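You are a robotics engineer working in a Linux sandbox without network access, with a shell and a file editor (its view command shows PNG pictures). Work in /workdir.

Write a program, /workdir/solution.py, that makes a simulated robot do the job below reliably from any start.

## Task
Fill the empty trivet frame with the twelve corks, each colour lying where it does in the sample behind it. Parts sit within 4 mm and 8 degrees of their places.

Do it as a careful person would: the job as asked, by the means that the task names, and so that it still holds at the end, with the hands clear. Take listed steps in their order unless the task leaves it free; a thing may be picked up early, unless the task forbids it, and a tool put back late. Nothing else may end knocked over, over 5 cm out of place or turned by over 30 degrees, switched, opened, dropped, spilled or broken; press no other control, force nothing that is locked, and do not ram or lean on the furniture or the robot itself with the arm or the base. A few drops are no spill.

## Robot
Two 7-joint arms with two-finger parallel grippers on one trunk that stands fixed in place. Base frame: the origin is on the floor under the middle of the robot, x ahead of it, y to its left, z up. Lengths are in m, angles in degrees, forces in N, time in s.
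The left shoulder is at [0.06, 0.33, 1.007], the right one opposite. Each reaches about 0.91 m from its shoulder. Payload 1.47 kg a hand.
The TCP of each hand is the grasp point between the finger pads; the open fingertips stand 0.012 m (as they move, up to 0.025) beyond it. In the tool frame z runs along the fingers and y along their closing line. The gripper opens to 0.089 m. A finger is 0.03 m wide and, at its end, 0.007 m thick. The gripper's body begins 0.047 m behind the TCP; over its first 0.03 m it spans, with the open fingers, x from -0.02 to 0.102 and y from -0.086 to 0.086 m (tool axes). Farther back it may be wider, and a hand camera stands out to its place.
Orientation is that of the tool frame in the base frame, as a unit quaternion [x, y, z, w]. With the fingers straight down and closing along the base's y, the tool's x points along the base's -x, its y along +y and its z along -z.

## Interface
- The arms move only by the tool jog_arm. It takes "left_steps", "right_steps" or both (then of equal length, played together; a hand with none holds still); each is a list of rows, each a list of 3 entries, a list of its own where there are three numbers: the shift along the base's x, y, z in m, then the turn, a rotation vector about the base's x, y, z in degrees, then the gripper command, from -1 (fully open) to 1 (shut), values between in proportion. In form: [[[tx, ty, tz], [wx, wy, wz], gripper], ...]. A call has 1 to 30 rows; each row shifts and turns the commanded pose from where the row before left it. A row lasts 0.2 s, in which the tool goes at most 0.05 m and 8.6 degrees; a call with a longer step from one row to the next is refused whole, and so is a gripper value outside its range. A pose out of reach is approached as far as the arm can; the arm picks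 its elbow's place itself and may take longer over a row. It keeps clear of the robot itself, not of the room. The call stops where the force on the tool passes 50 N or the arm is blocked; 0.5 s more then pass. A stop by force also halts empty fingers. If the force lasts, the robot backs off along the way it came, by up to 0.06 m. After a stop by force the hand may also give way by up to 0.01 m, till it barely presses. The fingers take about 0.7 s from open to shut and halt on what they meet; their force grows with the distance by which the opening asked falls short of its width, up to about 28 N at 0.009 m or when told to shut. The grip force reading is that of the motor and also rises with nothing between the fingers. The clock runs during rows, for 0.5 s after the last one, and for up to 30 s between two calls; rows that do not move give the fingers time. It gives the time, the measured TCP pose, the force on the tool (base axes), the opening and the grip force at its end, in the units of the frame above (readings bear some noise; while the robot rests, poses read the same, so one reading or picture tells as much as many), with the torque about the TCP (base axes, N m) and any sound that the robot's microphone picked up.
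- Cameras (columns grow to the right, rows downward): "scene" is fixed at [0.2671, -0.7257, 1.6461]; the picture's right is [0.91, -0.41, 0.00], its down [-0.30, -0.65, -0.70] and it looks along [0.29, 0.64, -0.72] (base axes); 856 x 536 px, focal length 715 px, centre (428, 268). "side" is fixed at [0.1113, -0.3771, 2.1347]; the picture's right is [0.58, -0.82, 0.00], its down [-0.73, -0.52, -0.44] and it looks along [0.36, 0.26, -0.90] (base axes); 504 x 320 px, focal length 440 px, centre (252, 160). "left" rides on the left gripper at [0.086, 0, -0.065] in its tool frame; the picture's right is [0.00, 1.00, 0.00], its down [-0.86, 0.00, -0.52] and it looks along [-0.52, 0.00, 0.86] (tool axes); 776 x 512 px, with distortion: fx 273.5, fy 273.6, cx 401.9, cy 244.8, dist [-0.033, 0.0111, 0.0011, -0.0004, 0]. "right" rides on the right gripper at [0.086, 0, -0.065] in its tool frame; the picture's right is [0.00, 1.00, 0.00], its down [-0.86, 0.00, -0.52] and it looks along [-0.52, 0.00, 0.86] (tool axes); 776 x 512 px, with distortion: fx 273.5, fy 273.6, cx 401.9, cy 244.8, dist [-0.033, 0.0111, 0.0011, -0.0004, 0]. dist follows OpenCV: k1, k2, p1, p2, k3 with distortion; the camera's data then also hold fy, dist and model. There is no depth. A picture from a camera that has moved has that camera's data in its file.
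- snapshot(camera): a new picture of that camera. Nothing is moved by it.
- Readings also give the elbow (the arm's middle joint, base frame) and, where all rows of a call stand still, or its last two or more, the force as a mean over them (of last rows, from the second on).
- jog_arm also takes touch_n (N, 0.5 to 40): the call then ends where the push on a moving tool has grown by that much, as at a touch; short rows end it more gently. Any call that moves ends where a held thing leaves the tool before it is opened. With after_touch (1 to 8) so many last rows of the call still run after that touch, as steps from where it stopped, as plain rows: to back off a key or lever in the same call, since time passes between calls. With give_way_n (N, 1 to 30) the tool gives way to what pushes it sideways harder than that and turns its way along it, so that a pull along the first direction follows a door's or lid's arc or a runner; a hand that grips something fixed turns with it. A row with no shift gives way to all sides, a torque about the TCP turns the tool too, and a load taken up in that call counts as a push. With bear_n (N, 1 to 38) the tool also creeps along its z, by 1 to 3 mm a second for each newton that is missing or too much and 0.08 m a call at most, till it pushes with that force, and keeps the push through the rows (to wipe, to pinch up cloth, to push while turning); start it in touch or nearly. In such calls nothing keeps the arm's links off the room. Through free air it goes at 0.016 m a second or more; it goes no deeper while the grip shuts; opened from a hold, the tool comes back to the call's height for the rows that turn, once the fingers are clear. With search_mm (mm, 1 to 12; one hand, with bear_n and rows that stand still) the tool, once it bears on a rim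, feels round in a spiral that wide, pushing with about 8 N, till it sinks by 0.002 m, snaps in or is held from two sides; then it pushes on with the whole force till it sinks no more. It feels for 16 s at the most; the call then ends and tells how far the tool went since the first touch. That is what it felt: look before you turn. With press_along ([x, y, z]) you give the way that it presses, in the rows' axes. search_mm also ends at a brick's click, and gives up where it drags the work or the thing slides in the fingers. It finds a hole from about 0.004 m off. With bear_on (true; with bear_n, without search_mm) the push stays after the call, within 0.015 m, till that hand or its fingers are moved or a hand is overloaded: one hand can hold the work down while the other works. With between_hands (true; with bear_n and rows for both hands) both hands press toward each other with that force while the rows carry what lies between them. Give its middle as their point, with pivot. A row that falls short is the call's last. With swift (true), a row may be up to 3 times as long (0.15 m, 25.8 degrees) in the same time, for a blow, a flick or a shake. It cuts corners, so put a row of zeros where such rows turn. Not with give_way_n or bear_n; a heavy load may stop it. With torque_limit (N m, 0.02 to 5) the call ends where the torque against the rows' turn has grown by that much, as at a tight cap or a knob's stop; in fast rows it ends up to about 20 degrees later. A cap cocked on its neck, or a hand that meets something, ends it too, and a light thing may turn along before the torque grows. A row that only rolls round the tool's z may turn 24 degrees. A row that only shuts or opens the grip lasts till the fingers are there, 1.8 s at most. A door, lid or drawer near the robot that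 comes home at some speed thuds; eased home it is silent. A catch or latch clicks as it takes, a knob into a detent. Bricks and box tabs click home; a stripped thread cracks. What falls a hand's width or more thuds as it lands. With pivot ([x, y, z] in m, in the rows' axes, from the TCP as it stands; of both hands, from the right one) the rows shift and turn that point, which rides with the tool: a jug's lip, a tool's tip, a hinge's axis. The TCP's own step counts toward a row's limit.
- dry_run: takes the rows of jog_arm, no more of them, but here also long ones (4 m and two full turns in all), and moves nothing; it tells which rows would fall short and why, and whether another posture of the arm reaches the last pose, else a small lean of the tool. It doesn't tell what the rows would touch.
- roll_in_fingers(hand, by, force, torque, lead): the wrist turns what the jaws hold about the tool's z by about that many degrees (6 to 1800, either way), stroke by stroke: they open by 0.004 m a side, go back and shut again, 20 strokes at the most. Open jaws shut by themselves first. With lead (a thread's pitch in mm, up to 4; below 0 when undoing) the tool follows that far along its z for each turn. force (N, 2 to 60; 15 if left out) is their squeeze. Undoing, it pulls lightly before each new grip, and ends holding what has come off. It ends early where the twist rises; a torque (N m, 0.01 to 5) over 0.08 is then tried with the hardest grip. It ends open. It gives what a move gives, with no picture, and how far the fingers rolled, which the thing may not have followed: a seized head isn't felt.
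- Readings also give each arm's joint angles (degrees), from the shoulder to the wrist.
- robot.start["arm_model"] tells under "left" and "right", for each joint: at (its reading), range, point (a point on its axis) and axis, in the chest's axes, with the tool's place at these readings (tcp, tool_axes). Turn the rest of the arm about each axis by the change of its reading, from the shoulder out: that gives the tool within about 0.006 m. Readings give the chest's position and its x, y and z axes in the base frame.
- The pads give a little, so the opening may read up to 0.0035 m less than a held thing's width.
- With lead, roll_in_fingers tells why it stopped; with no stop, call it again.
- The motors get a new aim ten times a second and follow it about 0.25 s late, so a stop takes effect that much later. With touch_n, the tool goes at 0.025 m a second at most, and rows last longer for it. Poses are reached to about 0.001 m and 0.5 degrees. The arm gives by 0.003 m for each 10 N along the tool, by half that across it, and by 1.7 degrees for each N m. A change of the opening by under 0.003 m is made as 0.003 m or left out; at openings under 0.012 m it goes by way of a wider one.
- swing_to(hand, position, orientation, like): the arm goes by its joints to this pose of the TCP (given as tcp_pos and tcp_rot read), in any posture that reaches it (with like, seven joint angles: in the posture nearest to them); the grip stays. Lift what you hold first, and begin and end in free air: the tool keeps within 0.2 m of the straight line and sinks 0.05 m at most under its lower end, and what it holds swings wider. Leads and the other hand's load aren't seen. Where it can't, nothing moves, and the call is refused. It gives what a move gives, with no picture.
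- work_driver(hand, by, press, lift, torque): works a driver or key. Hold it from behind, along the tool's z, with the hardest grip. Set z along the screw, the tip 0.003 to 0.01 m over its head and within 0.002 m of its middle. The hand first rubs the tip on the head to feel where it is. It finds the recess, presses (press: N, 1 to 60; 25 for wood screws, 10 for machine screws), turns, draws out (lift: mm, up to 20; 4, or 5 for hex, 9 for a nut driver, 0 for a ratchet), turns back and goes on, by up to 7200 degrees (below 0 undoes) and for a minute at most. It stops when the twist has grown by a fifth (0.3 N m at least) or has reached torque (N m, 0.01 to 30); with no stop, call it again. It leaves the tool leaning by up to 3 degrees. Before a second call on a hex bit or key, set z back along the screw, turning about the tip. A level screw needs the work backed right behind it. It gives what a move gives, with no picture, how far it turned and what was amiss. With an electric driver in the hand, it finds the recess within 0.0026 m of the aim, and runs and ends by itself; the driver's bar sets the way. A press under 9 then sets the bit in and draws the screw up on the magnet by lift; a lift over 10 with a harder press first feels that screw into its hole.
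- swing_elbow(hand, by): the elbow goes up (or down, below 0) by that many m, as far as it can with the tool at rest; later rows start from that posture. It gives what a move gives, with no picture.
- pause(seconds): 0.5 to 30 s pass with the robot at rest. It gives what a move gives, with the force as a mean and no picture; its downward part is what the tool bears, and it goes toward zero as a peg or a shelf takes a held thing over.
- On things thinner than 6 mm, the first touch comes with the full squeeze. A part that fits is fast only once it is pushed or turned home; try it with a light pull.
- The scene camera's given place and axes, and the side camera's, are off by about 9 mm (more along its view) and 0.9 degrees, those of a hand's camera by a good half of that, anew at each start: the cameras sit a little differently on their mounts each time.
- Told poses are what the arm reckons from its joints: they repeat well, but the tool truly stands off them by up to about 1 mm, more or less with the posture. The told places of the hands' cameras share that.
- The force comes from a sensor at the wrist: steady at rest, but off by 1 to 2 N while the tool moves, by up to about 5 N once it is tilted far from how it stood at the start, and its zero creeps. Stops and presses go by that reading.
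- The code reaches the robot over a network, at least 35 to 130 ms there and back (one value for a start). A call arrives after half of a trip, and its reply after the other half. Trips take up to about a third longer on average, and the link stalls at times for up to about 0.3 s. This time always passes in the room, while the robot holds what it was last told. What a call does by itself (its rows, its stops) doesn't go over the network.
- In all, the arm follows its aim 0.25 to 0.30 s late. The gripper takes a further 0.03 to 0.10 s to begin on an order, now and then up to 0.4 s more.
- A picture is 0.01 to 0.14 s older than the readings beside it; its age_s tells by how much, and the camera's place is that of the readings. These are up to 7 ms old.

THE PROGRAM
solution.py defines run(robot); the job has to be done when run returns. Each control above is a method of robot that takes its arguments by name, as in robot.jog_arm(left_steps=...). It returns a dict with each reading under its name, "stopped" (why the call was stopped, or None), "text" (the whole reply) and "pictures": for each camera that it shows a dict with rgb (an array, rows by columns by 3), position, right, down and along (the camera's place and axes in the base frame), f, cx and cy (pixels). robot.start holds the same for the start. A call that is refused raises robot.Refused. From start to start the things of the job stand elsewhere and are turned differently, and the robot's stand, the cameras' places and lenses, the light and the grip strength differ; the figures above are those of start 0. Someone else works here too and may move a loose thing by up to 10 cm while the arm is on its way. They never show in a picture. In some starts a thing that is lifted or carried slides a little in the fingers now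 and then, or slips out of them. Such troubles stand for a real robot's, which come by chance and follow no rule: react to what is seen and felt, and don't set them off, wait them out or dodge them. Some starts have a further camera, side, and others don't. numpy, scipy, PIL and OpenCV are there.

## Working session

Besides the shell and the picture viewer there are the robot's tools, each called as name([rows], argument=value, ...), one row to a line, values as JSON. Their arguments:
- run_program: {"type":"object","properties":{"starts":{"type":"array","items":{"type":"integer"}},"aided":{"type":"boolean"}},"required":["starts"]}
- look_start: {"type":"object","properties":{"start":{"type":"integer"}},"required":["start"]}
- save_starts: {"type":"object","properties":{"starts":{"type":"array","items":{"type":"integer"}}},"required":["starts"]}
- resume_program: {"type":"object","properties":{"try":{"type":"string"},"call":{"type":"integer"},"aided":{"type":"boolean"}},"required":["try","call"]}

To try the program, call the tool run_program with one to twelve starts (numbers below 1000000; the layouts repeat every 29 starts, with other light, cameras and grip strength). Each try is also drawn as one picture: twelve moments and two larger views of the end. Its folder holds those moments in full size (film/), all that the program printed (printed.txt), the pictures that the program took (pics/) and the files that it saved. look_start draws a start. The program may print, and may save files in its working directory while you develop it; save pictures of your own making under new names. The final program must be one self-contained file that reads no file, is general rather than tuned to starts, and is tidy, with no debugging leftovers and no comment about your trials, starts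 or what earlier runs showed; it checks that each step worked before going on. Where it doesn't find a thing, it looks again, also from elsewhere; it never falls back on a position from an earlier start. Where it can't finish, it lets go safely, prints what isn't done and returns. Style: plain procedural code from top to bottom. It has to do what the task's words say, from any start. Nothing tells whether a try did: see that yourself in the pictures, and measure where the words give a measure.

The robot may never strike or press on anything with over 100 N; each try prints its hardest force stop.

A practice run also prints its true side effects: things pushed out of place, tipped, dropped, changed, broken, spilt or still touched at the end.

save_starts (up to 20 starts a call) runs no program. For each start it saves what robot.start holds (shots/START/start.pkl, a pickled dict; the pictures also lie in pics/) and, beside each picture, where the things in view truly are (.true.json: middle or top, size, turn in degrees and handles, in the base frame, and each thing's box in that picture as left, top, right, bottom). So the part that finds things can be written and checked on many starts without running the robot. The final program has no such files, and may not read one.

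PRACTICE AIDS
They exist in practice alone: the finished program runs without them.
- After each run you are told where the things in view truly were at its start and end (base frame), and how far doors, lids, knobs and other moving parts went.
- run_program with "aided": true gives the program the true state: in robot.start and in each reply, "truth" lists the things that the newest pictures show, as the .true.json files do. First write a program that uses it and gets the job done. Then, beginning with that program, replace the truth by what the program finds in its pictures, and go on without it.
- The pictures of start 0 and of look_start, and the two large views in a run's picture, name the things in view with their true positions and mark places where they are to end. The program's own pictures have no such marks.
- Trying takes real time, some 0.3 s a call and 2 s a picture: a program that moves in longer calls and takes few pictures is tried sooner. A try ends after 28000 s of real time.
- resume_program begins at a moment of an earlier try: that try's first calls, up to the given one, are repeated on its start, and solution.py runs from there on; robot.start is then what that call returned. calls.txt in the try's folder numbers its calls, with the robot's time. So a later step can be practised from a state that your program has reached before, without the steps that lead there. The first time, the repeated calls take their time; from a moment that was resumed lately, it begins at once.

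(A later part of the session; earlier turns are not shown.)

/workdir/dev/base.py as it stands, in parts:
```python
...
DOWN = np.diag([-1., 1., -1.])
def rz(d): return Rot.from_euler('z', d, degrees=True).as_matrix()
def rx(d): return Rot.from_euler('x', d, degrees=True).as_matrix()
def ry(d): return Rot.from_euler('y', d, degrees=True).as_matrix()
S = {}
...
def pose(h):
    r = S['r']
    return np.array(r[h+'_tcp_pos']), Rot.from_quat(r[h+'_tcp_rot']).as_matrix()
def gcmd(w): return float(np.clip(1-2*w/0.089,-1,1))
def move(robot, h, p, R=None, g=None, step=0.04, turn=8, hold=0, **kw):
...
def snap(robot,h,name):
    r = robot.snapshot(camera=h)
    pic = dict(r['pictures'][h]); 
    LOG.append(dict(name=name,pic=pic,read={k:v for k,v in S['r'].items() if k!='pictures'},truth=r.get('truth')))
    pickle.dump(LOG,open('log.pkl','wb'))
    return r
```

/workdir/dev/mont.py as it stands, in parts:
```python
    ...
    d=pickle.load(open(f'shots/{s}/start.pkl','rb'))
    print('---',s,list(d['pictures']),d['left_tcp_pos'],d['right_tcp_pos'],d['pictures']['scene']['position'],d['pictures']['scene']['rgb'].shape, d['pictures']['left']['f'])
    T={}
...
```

View /workdir/dev/a.png

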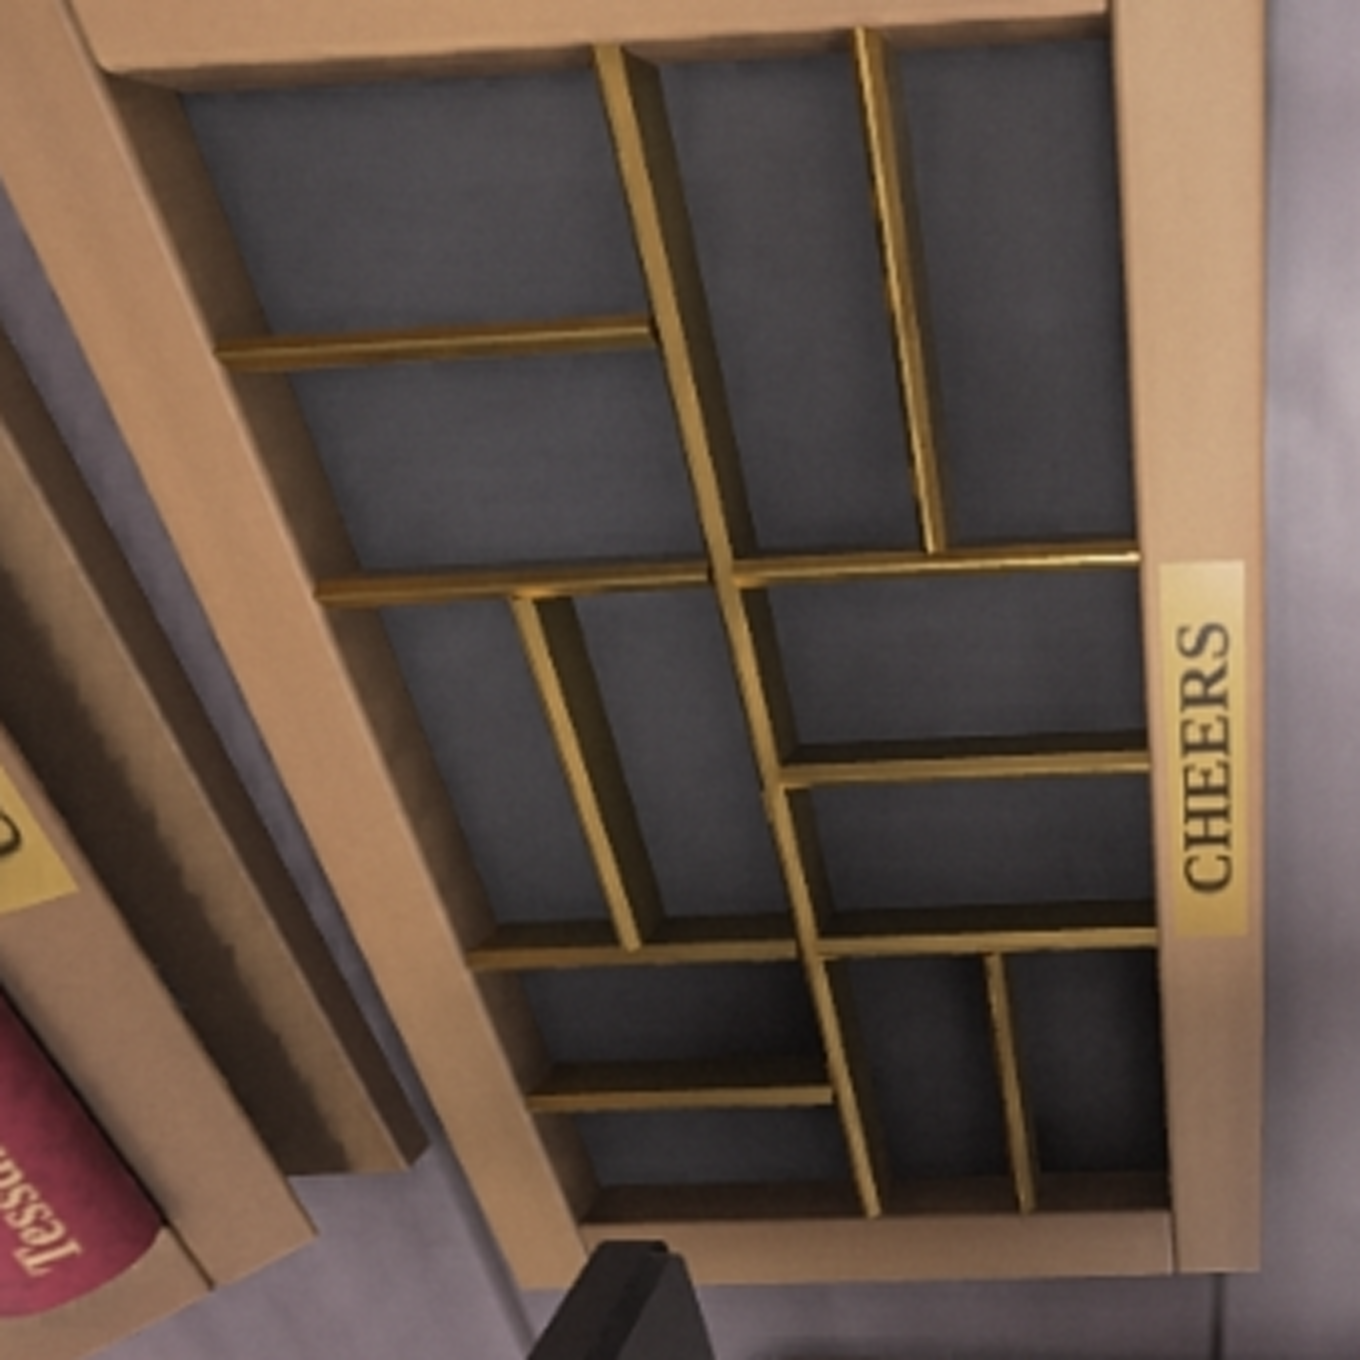

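View /workdir/dev/b.png

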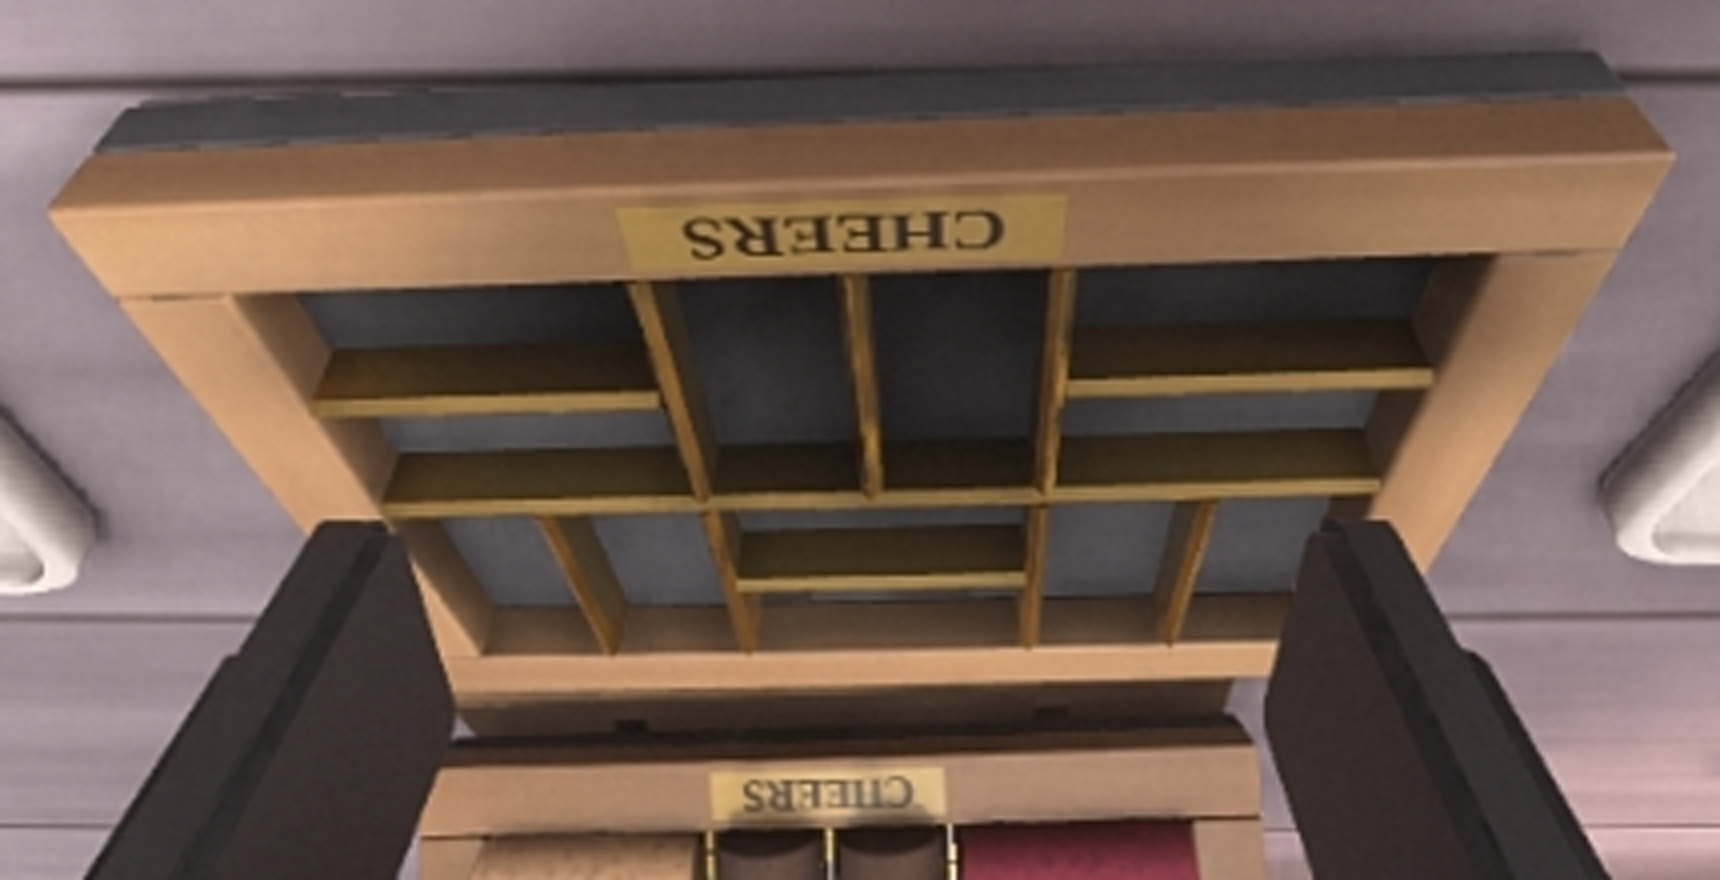

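```bash
cd /workdir; cat > dev/geo1.py <<'E'
import pickle,numpy as np,cv2
from scipy.optimize import least_squares
from scipy.spatial.transform import Rotation as Rot
L={l['name']:l for l in pickle.load(open('runs/003_start0/log.pkl','rb'))}
def K(p): return np.array([[p['f'],0,p['cx']],[0,p['fy'],p['cy']],[0,0,1]])
# frame local: x away from robot, y to the left, z=0 at rim top
def pts(q):
    a,b,d,w,e=q
    A,B=.091,.0655
    h=[((b,-a,0),(105,70)),((-b,-a,0),(1110,12)),((b,a,0),(578,1222)),((-b,a,0),(1168,1210)),((-B,A,0),(1260,1270)),((B,A,0),(522,1288)),((b,-a,-d),(180,93)),((b,a,-d),(597,1187)),
       ((0,-w,0),(722,573)),((0,w,0),(808,947))]
    c=[((-B,-A,0),(48,210)),((-B,A,0),(1675,152)),((-b,-a,0),(220,294)),((-b,a,0),(1498,254)),((b,-a,0),(485,657)),((b,-a,-d),(497,605)),((-B,-A,-e),(95,153)),((-B,A,-e),(1627,95)),((0,-w,0),(706,505)),((0,w,0),(1040,494)),((-B,A,-.022),(1597,52)),((-B,-A,-.022),(127,110))]
    return h,c
def res(x):
    h,c=pts(x[:5]); out=[]
    for k,(nm,P,off) in enumerate([('h',h,(110,0)),('c',c,(180,180))]):
        p=L[nm]['pic']
        X=np.array([a for a,_ in P],float); U=(np.array([b for _,b in P])+.5)/4-.5+off
        uv,_=cv2.projectPoints(X,x[5+6*k:8+6*k],x[8+6*k:11+6*k],K(p),p['dist'])
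        out.append((uv[:,0]-U).ravel())
    return np.concatenate(out)
x0=[.077,.051,.011,.0255,.011]
for nm in 'hc':
    p=L[nm]['pic']; R=np.array([p['right'],p['down'],p['along']]); Rf=Rot.from_euler('z',2,degrees=True).as_matrix()
    x0+=list(Rot.from_matrix(R@Rf).as_rotvec())+list(R@(np.array([.697,-.055,.782])-p['position']))
s=least_squares(res,x0); print(s.x[:5]*1e3,np.round(s.fun,1)); print(np.round((s.x-x0)[5:],4))
p=L['h']['pic']
ys,xs=np.mgrid[-95:95:.125,-70:70:.125]
X=np.stack([-xs,ys,0*xs],-1).reshape(-1,3)/1e3
uv,_=cv2.projectPoints(X,s.x[5:8],s.x[8:11],K(p),p['dist']); uv=uv.reshape(*xs.shape,2).astype(np.float32)
im=cv2.remap(p['rgb'],uv[...,0],uv[...,1],cv2.INTER_CUBIC)[...,::-1].copy()
for v in range(-90,95,10):
    cv2.line(im,(0,(v+95)*8),(30,(v+95)*8),(0,255,0)); cv2.putText(im,str(v),(32,(v+95)*8+4),0,.4,(0,255,0))
for v in range(-70,70,10):
    cv2.line(im,((v+70)*8,1490),((v+70)*8,1520),(0,255,0)); cv2.putText(im,str(v),((v+70)*8,1485),0,.4,(0,255,0))
cv2.imwrite('dev/a.png',im)
g=im.astype(float); y=g[...,2]-g[...,0]
for nm,prof,o in [('col x=-25',y[:,(70-25)*8-20:(70-25)*8+20].mean(1),95),('col x=38',y[:,(70+38)*8-20:(70+38)*8+20].mean(1),95),('row y=-60',y[35*8-20:35*8+20].mean(0),70),('row y=10',y[105*8-20:105*8+20].mean(0),70)]:
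    m=prof>45; e=np.nonzero(np.diff(m))[0]/8-o; print(nm,np.round(e,1))
E
python3 dev/geo1.py
```

```text
[77.02013537 50.98882875  9.3830003  25.79299018 11.35435183] [ 0.   0.4  0.1 -0.3 -1.   0.4  1.1 -0.2 -0.1 -0.4 -0.6 -0.8  0.2 -0.1
  0.5  0.  -0.1  0.6 -0.4  0.2 -1.1  1.8  0.4  1.8  0.6  0.9  0.5  0.5
 -0.  -0.9 -0.   0.5 -0.4 -0.3  0.2 -0.2 -0.2  0.5  0.5  1.2 -2.4 -3.
  2.  -3.2]
[-0.0085 -0.0004  0.0304 -0.0041  0.0015  0.0077 -0.0022  0.0127 -0.0023
 -0.0036  0.0027  0.0069]
col x=-25 [-81.5 -76.8 -53.4 -51.  -27.   26.8  50.5  52.5  78.2  91.1]
col x=38 [-78.5 -76.6 -27.5 -24.9  -1.8   1.   24.1  27.   85.4  89.9]
row y=-60 [-66.6 -51.1  -1.    2.   25.1  27.9  51.   66. ]
row y=10 [-66.2 -50.8 -27.  -23.9  -0.8   2.   51.   65.8]
```

View /workdir/dev/a.png

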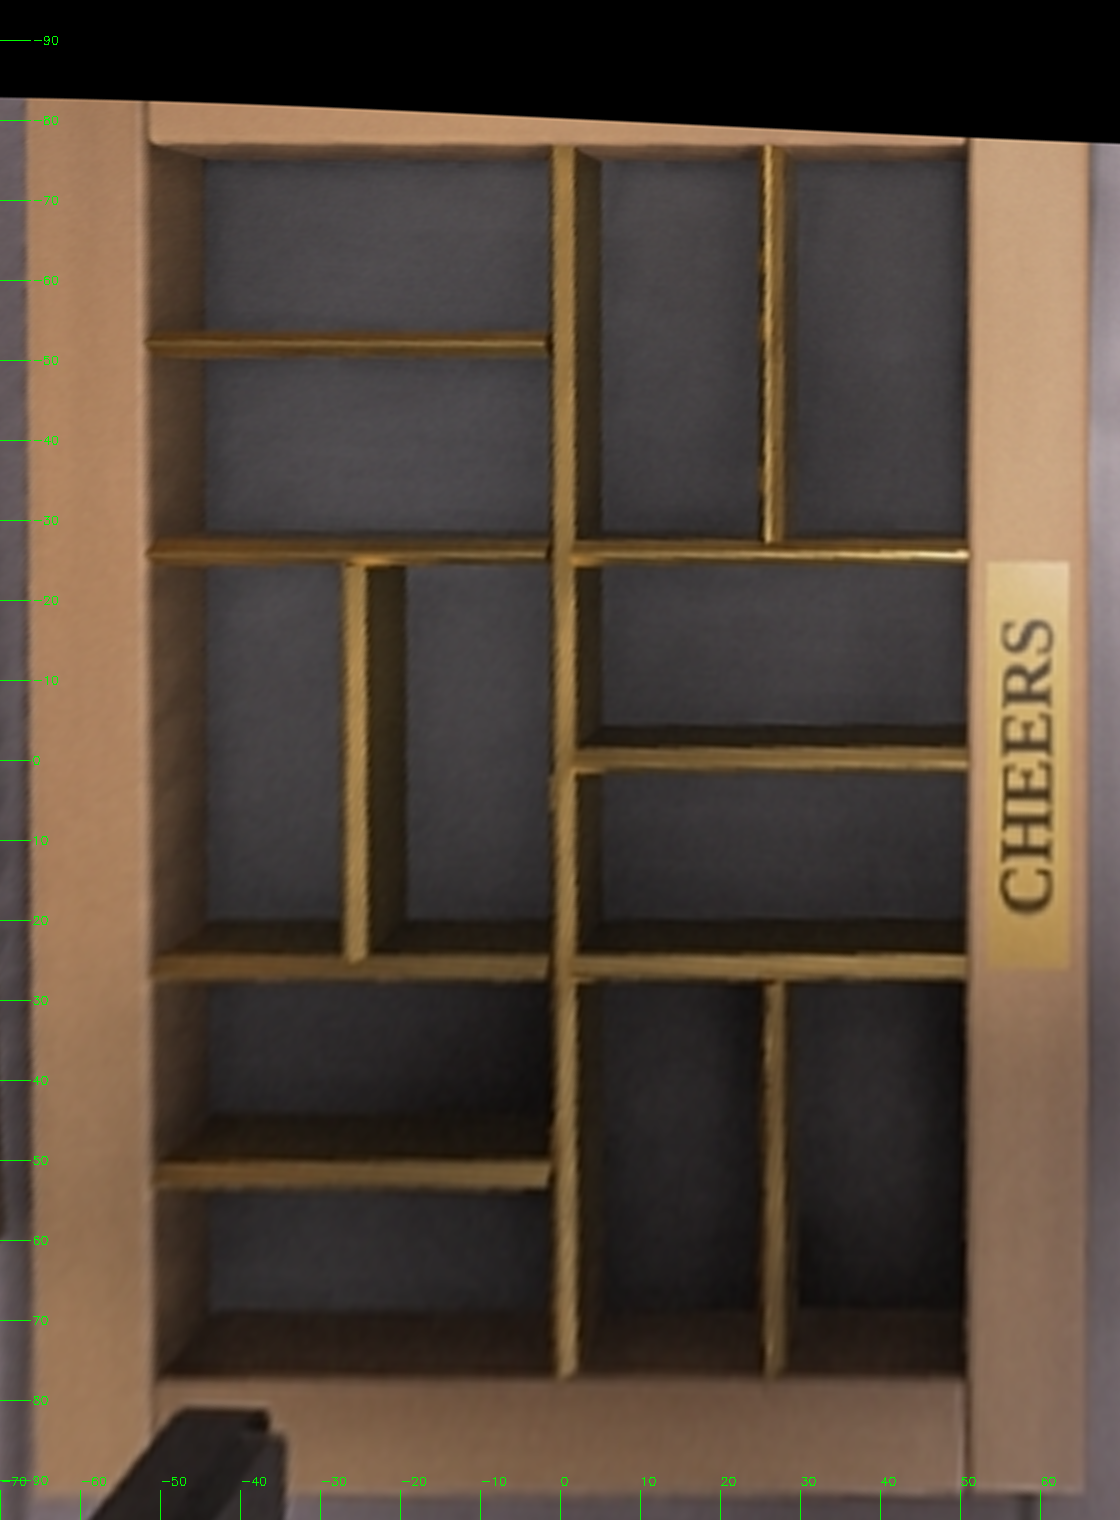

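```bash
cd /workdir; cat dev/base.py > solution.py; cat >> solution.py <<'E'
def raw(robot,h,rows,**kw):
    p0,R0=pose(h)
    r=robot.jog_arm(**{h+'_steps':rows},**kw); S['r']=r
    p1,R1=pose(h)
    print('raw cmd',np.round(np.sum([x[0] for x in rows],0)*1e3,2),len(rows),kw,'moved',np.round((p1-p0)*1e3,1),'deg',np.round(Rot.from_matrix(R1@R0.T).as_rotvec(degrees=True),2),'at',p1,r['stopped'],'F',r[h+'_contact_force'],'gap',r[h+'_finger_gap'],'t',r['time'])
    return r
def run(robot):
    S['r']=robot.start
    h='left'; Z=[0,0,0]
    move(robot,h,[0.58,-0.055,0.83],DOWN,g=gcmd(.048))
    g=S['leftg']
    for i in range(4): raw(robot,h,[[Z,Z,g]])
    r=robot.pause(seconds=1); S['r']=r; print(pose(h)[0])
    for d in [.0003,.0003,.0003,.0003,-.0003,-.0003,-.0003,-.0003,.001,.001,-.001,-.001]: raw(robot,h,[[[0,d,0],Z,g]])
    for d in [.0003,.0003,.0003,-.0003,-.0003,-.0003,.001,-.001]: raw(robot,h,[[[d,0,0],Z,g]])
    for k in range(3):
        raw(robot,h,[[[0,0,-.002],Z,g]]*8,touch_n=3)
        raw(robot,h,[[[0,0,.016],Z,g]])
    for w in [0.048,0.0,0.022,0.06,0.089]:
        move(robot,h,[0.58,-0.055,0.795],DOWN,g=gcmd(w),hold=3)
        g=S['leftg']
        r=raw(robot,h,[[[0,0,-.001],Z,g]]*30,touch_n=2)
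        if w==0.048: print(r['text'])
        r=robot.pause(seconds=.5); S['r']=r; print('   touch',w,pose(h)[0],r[h+'_contact_force'])
    move(robot,h,[0.58,-0.055,0.85],DOWN,g=-1)
    print(robot.dry_run(left_steps=[[[0.2,0,0],Z,-1]]))
E
```

```text
(no output)
```

run_program(starts=[0])

```text
start 0: the program ran to its end; ended at 65 s after 49 calls; force stops 0; side effects: none; picture: runs/004_start0/film.png
truly, at the start (base frame, m): trivet frame middle [0.697, -0.055, 0.771], turned -88.0 degrees; wine-stained cork middle [0.607, -0.307, 0.776], turned -91.0 degrees; pale cork middle [0.609, 0.252, 0.776], turned -94.0 degrees; dark cork middle [0.691, -0.309, 0.776], turned -91.0 degrees; dark cork middle [0.601, 0.128, 0.776], turned -94.0 degrees; pale cork middle [0.685, 0.123, 0.776], turned -94.0 degrees; wine-stained cork middle [0.692, 0.247, 0.776], turned -94.0 degrees; pale cork middle [0.606, -0.369, 0.776], turned -91.0 degrees; dark cork middle [0.609, -0.245, 0.776], turned -91.0 degrees; wine-stained cork middle [0.605, 0.19, 0.776], turned -94.0 degrees; wine-stained cork middle [0.689, -0.371, 0.776], turned -91.0 degrees; dark cork middle [0.689, 0.185, 0.776], turned -94.0 degrees; pale cork middle [0.692, -0.247, 0.776], turned -91.0 degrees; cork tray middle [0.647, 0.188, 0.766], turned -94.0 degrees
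truly, at the end (base frame, m): trivet frame middle [0.697, -0.055, 0.771], turned -88.0 degrees; wine-stained cork middle [0.607, -0.307, 0.776], turned -91.0 degrees; pale cork middle [0.609, 0.252, 0.776], turned -94.0 degrees; dark cork middle [0.691, -0.309, 0.776], turned -91.0 degrees; dark cork middle [0.601, 0.128, 0.776], turned -94.0 degrees; pale cork middle [0.685, 0.123, 0.776], turned -94.0 degrees; wine-stained cork middle [0.692, 0.247, 0.776], turned -94.0 degrees; pale cork middle [0.606, -0.369, 0.776], turned -91.0 degrees; dark cork middle [0.609, -0.245, 0.776], turned -91.0 degrees; wine-stained cork middle [0.605, 0.19, 0.776], turned -94.0 degrees; wine-stained cork middle [0.689, -0.371, 0.776], turned -91.0 degrees; dark cork middle [0.689, 0.185, 0.776], turned -94.0 degrees; pale cork middle [0.692, -0.247, 0.776], turned -91.0 degrees; middle table drawer middle [0.713, -0.05, 0.639], slid to 0.0 (shut 0.0, open 0.33); cork tray middle [0.647, 0.188, 0.766], turned -94.0 degrees; sample trivet middle [0.854, -0.062, 0.831], turned -86.0 degrees
truly, parts that move: middle table drawer slides from 0 (shut) to 330 (open) mm: 0 at the start, 0 to 0 on the way, 0 at the end
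8] stopped in row 13 (left hand): the force on the tool changed by as much as was asked; the commanded pose now lies on the row's line, as far along as the tool got F [0.1, 0.0, 0.8] gap 0.0 t 42.6
   touch 0.0 [ 0.5802 -0.0547  0.7838] [0.1, 0.0, 0.4]
move left [ 0.58  -0.055  0.795] err mm [ 0.  -0.4 -0.5] deg [ 0.   -0.11  0.  ] stop None gap 0.022 gf 0.1 F [0.1, -0.2, 0.3] J [41.7, 45.9, -7.2, 79.3, 6.3, 55.1, -146.9] t 45.1 pics [] real 0.4
raw cmd [  0.   0. -30.] 30 {'touch_n': 2} moved [ 0.   0.3 -9.7] deg [0.   0.11 0.  ] at [ 0.58   -0.0551  0.7848] stopped in row 13 (left hand): the force on the tool changed by as much as was asked; the commanded pose now lies on the row's line, as far along as the tool got F [0.2, -0.4, 0.7] gap 0.022 t 48.2
   touch 0.022 [ 0.5799 -0.0551  0.7848] [0.0, -0.1, 0.4]
move left [ 0.58  -0.055  0.795] err mm [-0.1  0.  -0.6] deg [ 0.   -0.11  0.  ] stop None gap 0.0601 gf 0.0 F [0.1, -0.1, 0.3] J [41.5, 45.8, -6.9, 79.5, 6.0, 55.0, -146.7] t 50.6 pics [] real 0.4
raw cmd [  0.   0. -30.] 30 {'touch_n': 2} moved [  0.3   0.2 -13.7] deg [0.   0.11 0.  ] at [ 0.5802 -0.0548  0.7807] stopped in row 17 (left hand): the force on the tool changed by as much as was asked; the commanded pose now lies on the row's line, as far along as the tool got F [-0.2, -0.4, 0.6] gap 0.0601 t 54.5
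   touch 0.06 [ 0.5802 -0.0549  0.7807] [-0.3, -0.1, 0.4]
move left [ 0.58  -0.055  0.795] err mm [-0.1 -0.1 -0.1] deg [0. 0. 0.] stop None gap 0.0888 gf 0.1 F [0.0, -0.2, 0.2] J [41.2, 45.8, -6.5, 79.4, 5.6, 55.1, -146.5] t 56.9 pics [] real 0.4
raw cmd [  0.   0. -30.] 30 {'touch_n': 2} moved [  0.3   0.2 -22.9] deg [0. 0. 0.] at [ 0.5802 -0.0549  0.772 ] stopped in row 26 (left hand): the force on the tool changed by as much as was asked; the commanded pose now lies on the row's line, as far along as the tool got F [0.0, 0.0, 0.5] gap 0.0888 t 62.8
   touch 0.089 [ 0.5803 -0.0549  0.772 ] [-0.1, 0.1, 0.3]
move left [ 0.58  -0.055  0.85 ] err mm [-0.4 -0.5 -0.6] deg [ 0.   -0.11  0.  ] stop None gap 0.0888 gf 0.1 F [-0.1, -0.3, 0.7] J [40.3, 41.5, -5.3, 77.3, 4.0, 61.3, -145.5] t 65.0 pics [] real 0.4
{'stopped': None, 'text': 'left hand would fall short: row 1 (row 1: the arm is stretched; short by 0.112 m and 0.0 degrees; no clear posture reaches the last pose from here)', 'left hand would fall short': 'row 1 (row 1: the arm is stretched; short by 0.112 m and 0.0 degrees; no clear posture reaches the last pose from here)', 'pictures': {}}
```

```bash
cd /workdir; cat $(ls -d runs/* | tail -1)/printed.txt
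```

```text
move left [ 0.58  -0.055  0.83 ] err mm [-0.2  0.1 -0.4] deg [0. 0. 0.] stop None gap 0.048 gf 0.1 F [-0.1, -0.2, 0.2] J [41.0, 42.9, -6.4, 78.3, 5.0, 59.1, -146.2] t 2.5 pics [] real 0.9
raw cmd [0. 0. 0.] 1 {} moved [0.  0.1 0.1] deg [0. 0. 0.] at [ 0.5798 -0.0548  0.8297] None F [0.2, -0.3, 0.2] gap 0.048 t 3.3
raw cmd [0. 0. 0.] 1 {} moved [0.  0.  0.1] deg [0. 0. 0.] at [ 0.5798 -0.0548  0.8298] None F [0.1, -0.3, 0.2] gap 0.048 t 4.1
raw cmd [0. 0. 0.] 1 {} moved [0. 0. 0.] deg [0. 0. 0.] at [ 0.5798 -0.0548  0.8298] None F [0.2, -0.2, 0.2] gap 0.048 t 4.9
raw cmd [0. 0. 0.] 1 {} moved [0. 0. 0.] deg [0. 0. 0.] at [ 0.5798 -0.0548  0.8298] None F [0.1, -0.1, 0.3] gap 0.048 t 5.7
[ 0.5798 -0.0548  0.8298]
raw cmd [0.  0.3 0. ] 1 {} moved [0. 0. 0.] deg [0. 0. 0.] at [ 0.5798 -0.0548  0.8298] None F [0.2, -0.2, 0.2] gap 0.048 t 8.0
raw cmd [0.  0.3 0. ] 1 {} moved [0.2 0.9 0. ] deg [0. 0. 0.] at [ 0.58   -0.0539  0.8298] None F [0.1, -0.1, 0.1] gap 0.048 t 8.8
raw cmd [0.  0.3 0. ] 1 {} moved [ 0.  -0.1  0. ] deg [0. 0. 0.] at [ 0.58   -0.054   0.8298] None F [0.0, -0.2, 0.2] gap 0.048 t 9.6
raw cmd [0.  0.3 0. ] 1 {} moved [0. 0. 0.] deg [0. 0. 0.] at [ 0.58   -0.054   0.8298] None F [0.0, -0.1, 0.1] gap 0.048 t 10.4
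raw cmd [ 0.  -0.3  0. ] 1 {} moved [0. 0. 0.] deg [0. 0. 0.] at [ 0.58   -0.054   0.8298] None F [0.1, -0.1, 0.1] gap 0.048 t 11.2
raw cmd [ 0.  -0.3  0. ] 1 {} moved [0. 0. 0.] deg [0. 0. 0.] at [ 0.58   -0.054   0.8298] None F [0.1, -0.2, 0.2] gap 0.048 t 12.0
raw cmd [ 0.  -0.3  0. ] 1 {} moved [0. 0. 0.] deg [0. 0. 0.] at [ 0.58   -0.054   0.8298] None F [0.1, -0.2, 0.2] gap 0.048 t 12.8
raw cmd [ 0.  -0.3  0. ] 1 {} moved [-0.4 -1.2  0.1] deg [0. 0. 0.] at [ 0.5796 -0.0552  0.8299] None F [0.0, 0.0, 0.2] gap 0.048 t 13.6
raw cmd [0. 1. 0.] 1 {} moved [0.4 1.4 0. ] deg [0. 0. 0.] at [ 0.58   -0.0538  0.8299] None F [0.0, -0.1, 0.1] gap 0.048 t 14.4
raw cmd [0. 1. 0.] 1 {} moved [ 0.3  0.8 -0.1] deg [0. 0. 0.] at [ 0.5803 -0.053   0.8298] None F [0.1, -0.4, 0.2] gap 0.048 t 15.2
raw cmd [ 0. -1.  0.] 1 {} moved [-0.3 -0.9  0.1] deg [0. 0. 0.] at [ 0.58   -0.0539  0.8299] None F [0.0, -0.3, 0.3] gap 0.048 t 15.9
raw cmd [ 0. -1.  0.] 1 {} moved [-0.4 -1.1 -0.2] deg [0. 0. 0.] at [ 0.5796 -0.055   0.8297] None F [0.1, -0.3, 0.5] gap 0.048 t 16.7
raw cmd [0.3 0.  0. ] 1 {} moved [0.  0.2 0. ] deg [0. 0. 0.] at [ 0.5796 -0.0548  0.8297] None F [0.0, -0.3, 0.4] gap 0.048 t 17.5
raw cmd [0.3 0.  0. ] 1 {} moved [ 1.3 -0.3  0.2] deg [0. 0. 0.] at [ 0.5809 -0.0551  0.8299] None F [0.1, -0.2, 0.3] gap 0.048 t 18.3
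raw cmd [0.3 0.  0. ] 1 {} moved [-0.1  0.   0. ] deg [0. 0. 0.] at [ 0.5808 -0.0551  0.8299] None F [0.1, -0.3, 0.3] gap 0.048 t 19.1
raw cmd [-0.3  0.   0. ] 1 {} moved [0. 0. 0.] deg [0. 0. 0.] at [ 0.5808 -0.0551  0.8299] None F [0.1, -0.1, 0.3] gap 0.048 t 19.9
raw cmd [-0.3  0.   0. ] 1 {} moved [0. 0. 0.] deg [0. 0. 0.] at [ 0.5808 -0.0551  0.8299] None F [-0.1, -0.1, 0.3] gap 0.048 t 20.7
raw cmd [-0.3  0.   0. ] 1 {} moved [-1.2  0.4  0. ] deg [0. 0. 0.] at [ 0.5796 -0.0547  0.8299] None F [0.1, -0.2, 0.1] gap 0.048 t 21.5
raw cmd [1. 0. 0.] 1 {} moved [ 1.4 -0.1  0. ] deg [0. 0. 0.] at [ 0.581  -0.0548  0.8299] None F [0.2, -0.2, 0.3] gap 0.048 t 22.3
raw cmd [-1.  0.  0.] 1 {} moved [-1.5 -0.2  0. ] deg [0. 0. 0.] at [ 0.5795 -0.055   0.8299] None F [0.0, -0.4, 0.2] gap 0.048 t 23.1
raw cmd [  0.   0. -16.] 8 {'touch_n': 3} moved [  0.4  -0.1 -15.9] deg [0. 0. 0.] at [ 0.5799 -0.0551  0.814 ] None F [0.0, -0.1, 0.2] gap 0.048 t 25.3
raw cmd [ 0.  0. 16.] 1 {} moved [ 0.   0.1 15.4] deg [0.11 0.   0.  ] at [ 0.5799 -0.055   0.8294] None F [0.1, -0.2, -0.4] gap 0.048 t 26.1
raw cmd [  0.   0. -16.] 8 {'touch_n': 3} moved [ -0.3  -0.2 -15.4] deg [-0.11  0.    0.  ] at [ 0.5796 -0.0552  0.814 ] None F [0.0, -0.1, -0.1] gap 0.048 t 28.3
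raw cmd [ 0.  0. 16.] 1 {} moved [ 0.5  0.9 15.7] deg [0.11 0.   0.  ] at [ 0.5801 -0.0543  0.8297] None F [0.2, -0.1, -0.3] gap 0.048 t 29.1
raw cmd [  0.   0. -16.] 8 {'touch_n': 3} moved [  0.   -0.8 -15.5] deg [-0.11  0.    0.  ] at [ 0.5801 -0.0551  0.8142] None F [-0.2, -0.3, 0.2] gap 0.048 t 31.3
raw cmd [ 0.  0. 16.] 1 {} moved [-0.3  0.7 16.2] deg [0. 0. 0.] at [ 0.5798 -0.0544  0.8304] None F [0.1, -0.2, 0.2] gap 0.048 t 32.1
move left [ 0.58  -0.055  0.795] err mm [-0.2 -0.2  0. ] deg [0. 0. 0.] stop None gap 0.048 gf 0.0 F [0.2, -0.1, 0.1] J [42.3, 45.9, -8.0, 79.4, 6.9, 55.3, -147.3] t 33.5 pics [] real 0.5
raw cmd [  0.   0. -30.] 30 {'touch_n': 2} moved [  0.2  -0.3 -12.5] deg [0. 0. 0.] at [ 0.58   -0.0555  0.7825] stopped in row 15 (left hand): the force on the tool changed by as much as was asked; the commanded pose now lies on the row's line, as far along as the tool got F [0.2, -0.3, 0.7] gap 0.048 t 37.0
time: 37.0
left_tcp_pos: [0.58, -0.0555, 0.7825]
left_tcp_rot: [0.0, 1.0, 0.0, 0.0]
left_contact_force: [0.2, -0.3, 0.7]
left_ft_torque: [0.03, 0.01, 0.0]
left_finger_gap: 0.048
left_gripper_force: 0.1
left_joint angles: [42.0, 47.0, -7.6, 79.4, 6.9, 54.0, -147.2]
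left_elbow: [0.25, 0.168, 1.1691]
right_tcp_pos: [0.3375, -0.6189, 1.0084]
right_tcp_rot: [0.0, 1.0, 0.0, 0.001]
right_contact_force: [-0.6, 0.4, 0.4]
right_ft_torque: [-0.06, -0.07, 0.0]
right_finger_gap: 0.0888
right_gripper_force: 0.1
right_joint angles: [-42.7, -14.7, -3.1, 125.4, -0.8, 69.2, 134.6]
right_elbow: [0.0411, -0.3163, 1.3039]
left joints allow a turn about the tool's z of: [50.0, -350.0]
chest position: [-0.0001, -0.0, 1.0069]
chest axes: [[1.0, 0.0, 0.0], [0.0, 1.0, 0.0], [0.0, 0.0, 1.0]]
stopped in row 15 (left hand): the force on the tool changed by as much as was asked; the commanded pose now lies on the row's line, as far along as the tool got
   touch 0.048 [ 0.58   -0.0555  0.7825] [0.1, -0.3, 0.4]
move left [ 0.58  -0.055  0.795] err mm [0.1 0.7 0.1] deg [0.11 0.11 0.  ] stop None gap 0.0 gf 20.3 F [-0.1, 0.0, 0.3] J [41.9, 45.8, -7.6, 79.3, 6.6, 55.4, -147.1] t 39.4 pics [] real 0.5
raw cmd [  0.   0. -30.] 30 {'touch_n': 2} moved [  0.1  -0.4 -11.3] deg [0. 0. 0.] at [ 0.5802 -0.0547  0.7838] stopped in row 13 (left hand): the force on the tool changed by as much as was asked; the commanded pose now lies on the row's line, as far along as the tool got F [0.1, 0.0, 0.8] gap 0.0 t 42.6
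   touch 0.0 [ 0.5802 -0.0547  0.7838] [0.1, 0.0, 0.4]
move left [ 0.58  -0.055  0.795] err mm [ 0.  -0.4 -0.5] deg [ 0.   -0.11  0.  ] stop None gap 0.022 gf 0.1 F [0.1, -0.2, 0.3] J [41.7, 45.9, -7.2, 79.3, 6.3, 55.1, -146.9] t 45.1 pics [] real 0.4
raw cmd [  0.   0. -30.] 30 {'touch_n': 2} moved [ 0.   0.3 -9.7] deg [0.   0.11 0.  ] at [ 0.58   -0.0551  0.7848] stopped in row 13 (left hand): the force on the tool changed by as much as was asked; the commanded pose now lies on the row's line, as far along as the tool got F [0.2, -0.4, 0.7] gap 0.022 t 48.2
   touch 0.022 [ 0.5799 -0.0551  0.7848] [0.0, -0.1, 0.4]
move left [ 0.58  -0.055  0.795] err mm [-0.1  0.  -0.6] deg [ 0.   -0.11  0.  ] stop None gap 0.0601 gf 0.0 F [0.1, -0.1, 0.3] J [41.5, 45.8, -6.9, 79.5, 6.0, 55.0, -146.7] t 50.6 pics [] real 0.4
raw cmd [  0.   0. -30.] 30 {'touch_n': 2} moved [  0.3   0.2 -13.7] deg [0.   0.11 0.  ] at [ 0.5802 -0.0548  0.7807] stopped in row 17 (left hand): the force on the tool changed by as much as was asked; the commanded pose now lies on the row's line, as far along as the tool got F [-0.2, -0.4, 0.6] gap 0.0601 t 54.5
   touch 0.06 [ 0.5802 -0.0549  0.7807] [-0.3, -0.1, 0.4]
move left [ 0.58  -0.055  0.795] err mm [-0.1 -0.1 -0.1] deg [0. 0. 0.] stop None gap 0.0888 gf 0.1 F [0.0, -0.2, 0.2] J [41.2, 45.8, -6.5, 79.4, 5.6, 55.1, -146.5] t 56.9 pics [] real 0.4
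raw cmd [  0.   0. -30.] 30 {'touch_n': 2} moved [  0.3   0.2 -22.9] deg [0. 0. 0.] at [ 0.5802 -0.0549  0.772 ] stopped in row 26 (left hand): the force on the tool changed by as much as was asked; the commanded pose now lies on the row's line, as far along as the tool got F [0.0, 0.0, 0.5] gap 0.0888 t 62.8
   touch 0.089 [ 0.5803 -0.0549  0.772 ] [-0.1, 0.1, 0.3]
move left [ 0.58  -0.055  0.85 ] err mm [-0.4 -0.5 -0.6] deg [ 0.   -0.11  0.  ] stop None gap 0.0888 gf 0.1 F [-0.1, -0.3, 0.7] J [40.3, 41.5, -5.3, 77.3, 4.0, 61.3, -145.5] t 65.0 pics [] real 0.4
{'stopped': None, 'text': 'left hand would fall short: row 1 (row 1: the arm is stretched; short by 0.112 m and 0.0 degrees; no clear posture reaches the last pose from here)', 'left hand would fall short': 'row 1 (row 1: the arm is stretched; short by 0.112 m and 0.0 degrees; no clear posture reaches the last pose from here)', 'pictures': {}}
```

```bash
cd /workdir; cat >> dev/base.py <<'E'
SH={'left':np.array([.06,.33,1.007]),'right':np.array([.06,-.33,1.007])}
def stretch(h,p,R):
    z=R[:,2]; w=np.array(p)-.247*z-SH[h]; a=w@z
    return np.hypot(a,np.linalg.norm(w-a*z)-.076)
def leaned(h,p,R,lim=.63):
    d=np.array(p)-SH[h]; ax=np.array([d[1],-d[0],0]); ax/=np.linalg.norm(ax)
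    for a in range(0,45):
        Q=Rot.from_rotvec(ax*a,degrees=True).as_matrix()@R
        if stretch(h,p,Q)<lim: break
    return Q
E
cat dev/base.py > solution.py; cat >> solution.py <<'E'
def run(robot):
    S['r']=robot.start
    T=robot.start['truth']
    c=np.array([t for t in T if t['name']=='trivet frame'][0]['centre'])
    corks=np.array([t['centre'] for t in T if t['name'].endswith('cork')])
    for h,s in (('left',1),('right',-1)):
        o='right' if s>0 else 'left'
        move(robot,o,[0.40,-s*0.40,1.0],DOWN)
        move(robot,h,[0.45,s*0.05,1.0],DOWN); snap(robot,h,h+'_over')
        for k,(d,psi,lean,side,g) in enumerate([((-.08,0,.13),0,0,0,.089),((-.03,0,.08),0,-12,0,.048),((-.04,.03,.10),45,0,0,.064),((-.02,.03,.09),90,0,0,.048),((-.02,0.0,.07),90,0,25,.048),((-.01,0.0,.11),135,20,0,.089),((-.03,0.0,.13),180,25,0,.048)]):
            p=c+np.array(d)*[1,s,1]
            R=leaned(h,p,ry(-lean)@rx(-s*side)@rz(s*psi)@DOWN)
            move(robot,h,p,R,g=gcmd(g),hold=2); snap(robot,h,h+'_%d'%k)
        t=corks[s*(corks[:,1]-c[1])>0].mean(0)
        p=t+[0,s*0.03,.12]; move(robot,h,p,leaned(h,p,rz(s*90)@DOWN),g=-1); snap(robot,h,h+'_tray')
        p=t+[-.042,0,.06]; move(robot,h,p,leaned(h,p,rz(s*90)@DOWN),g=gcmd(.064)); snap(robot,h,h+'_cork')
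        move(robot,h,[0.45,s*0.3,1.0],DOWN)
E
```

```text
(no output)
```

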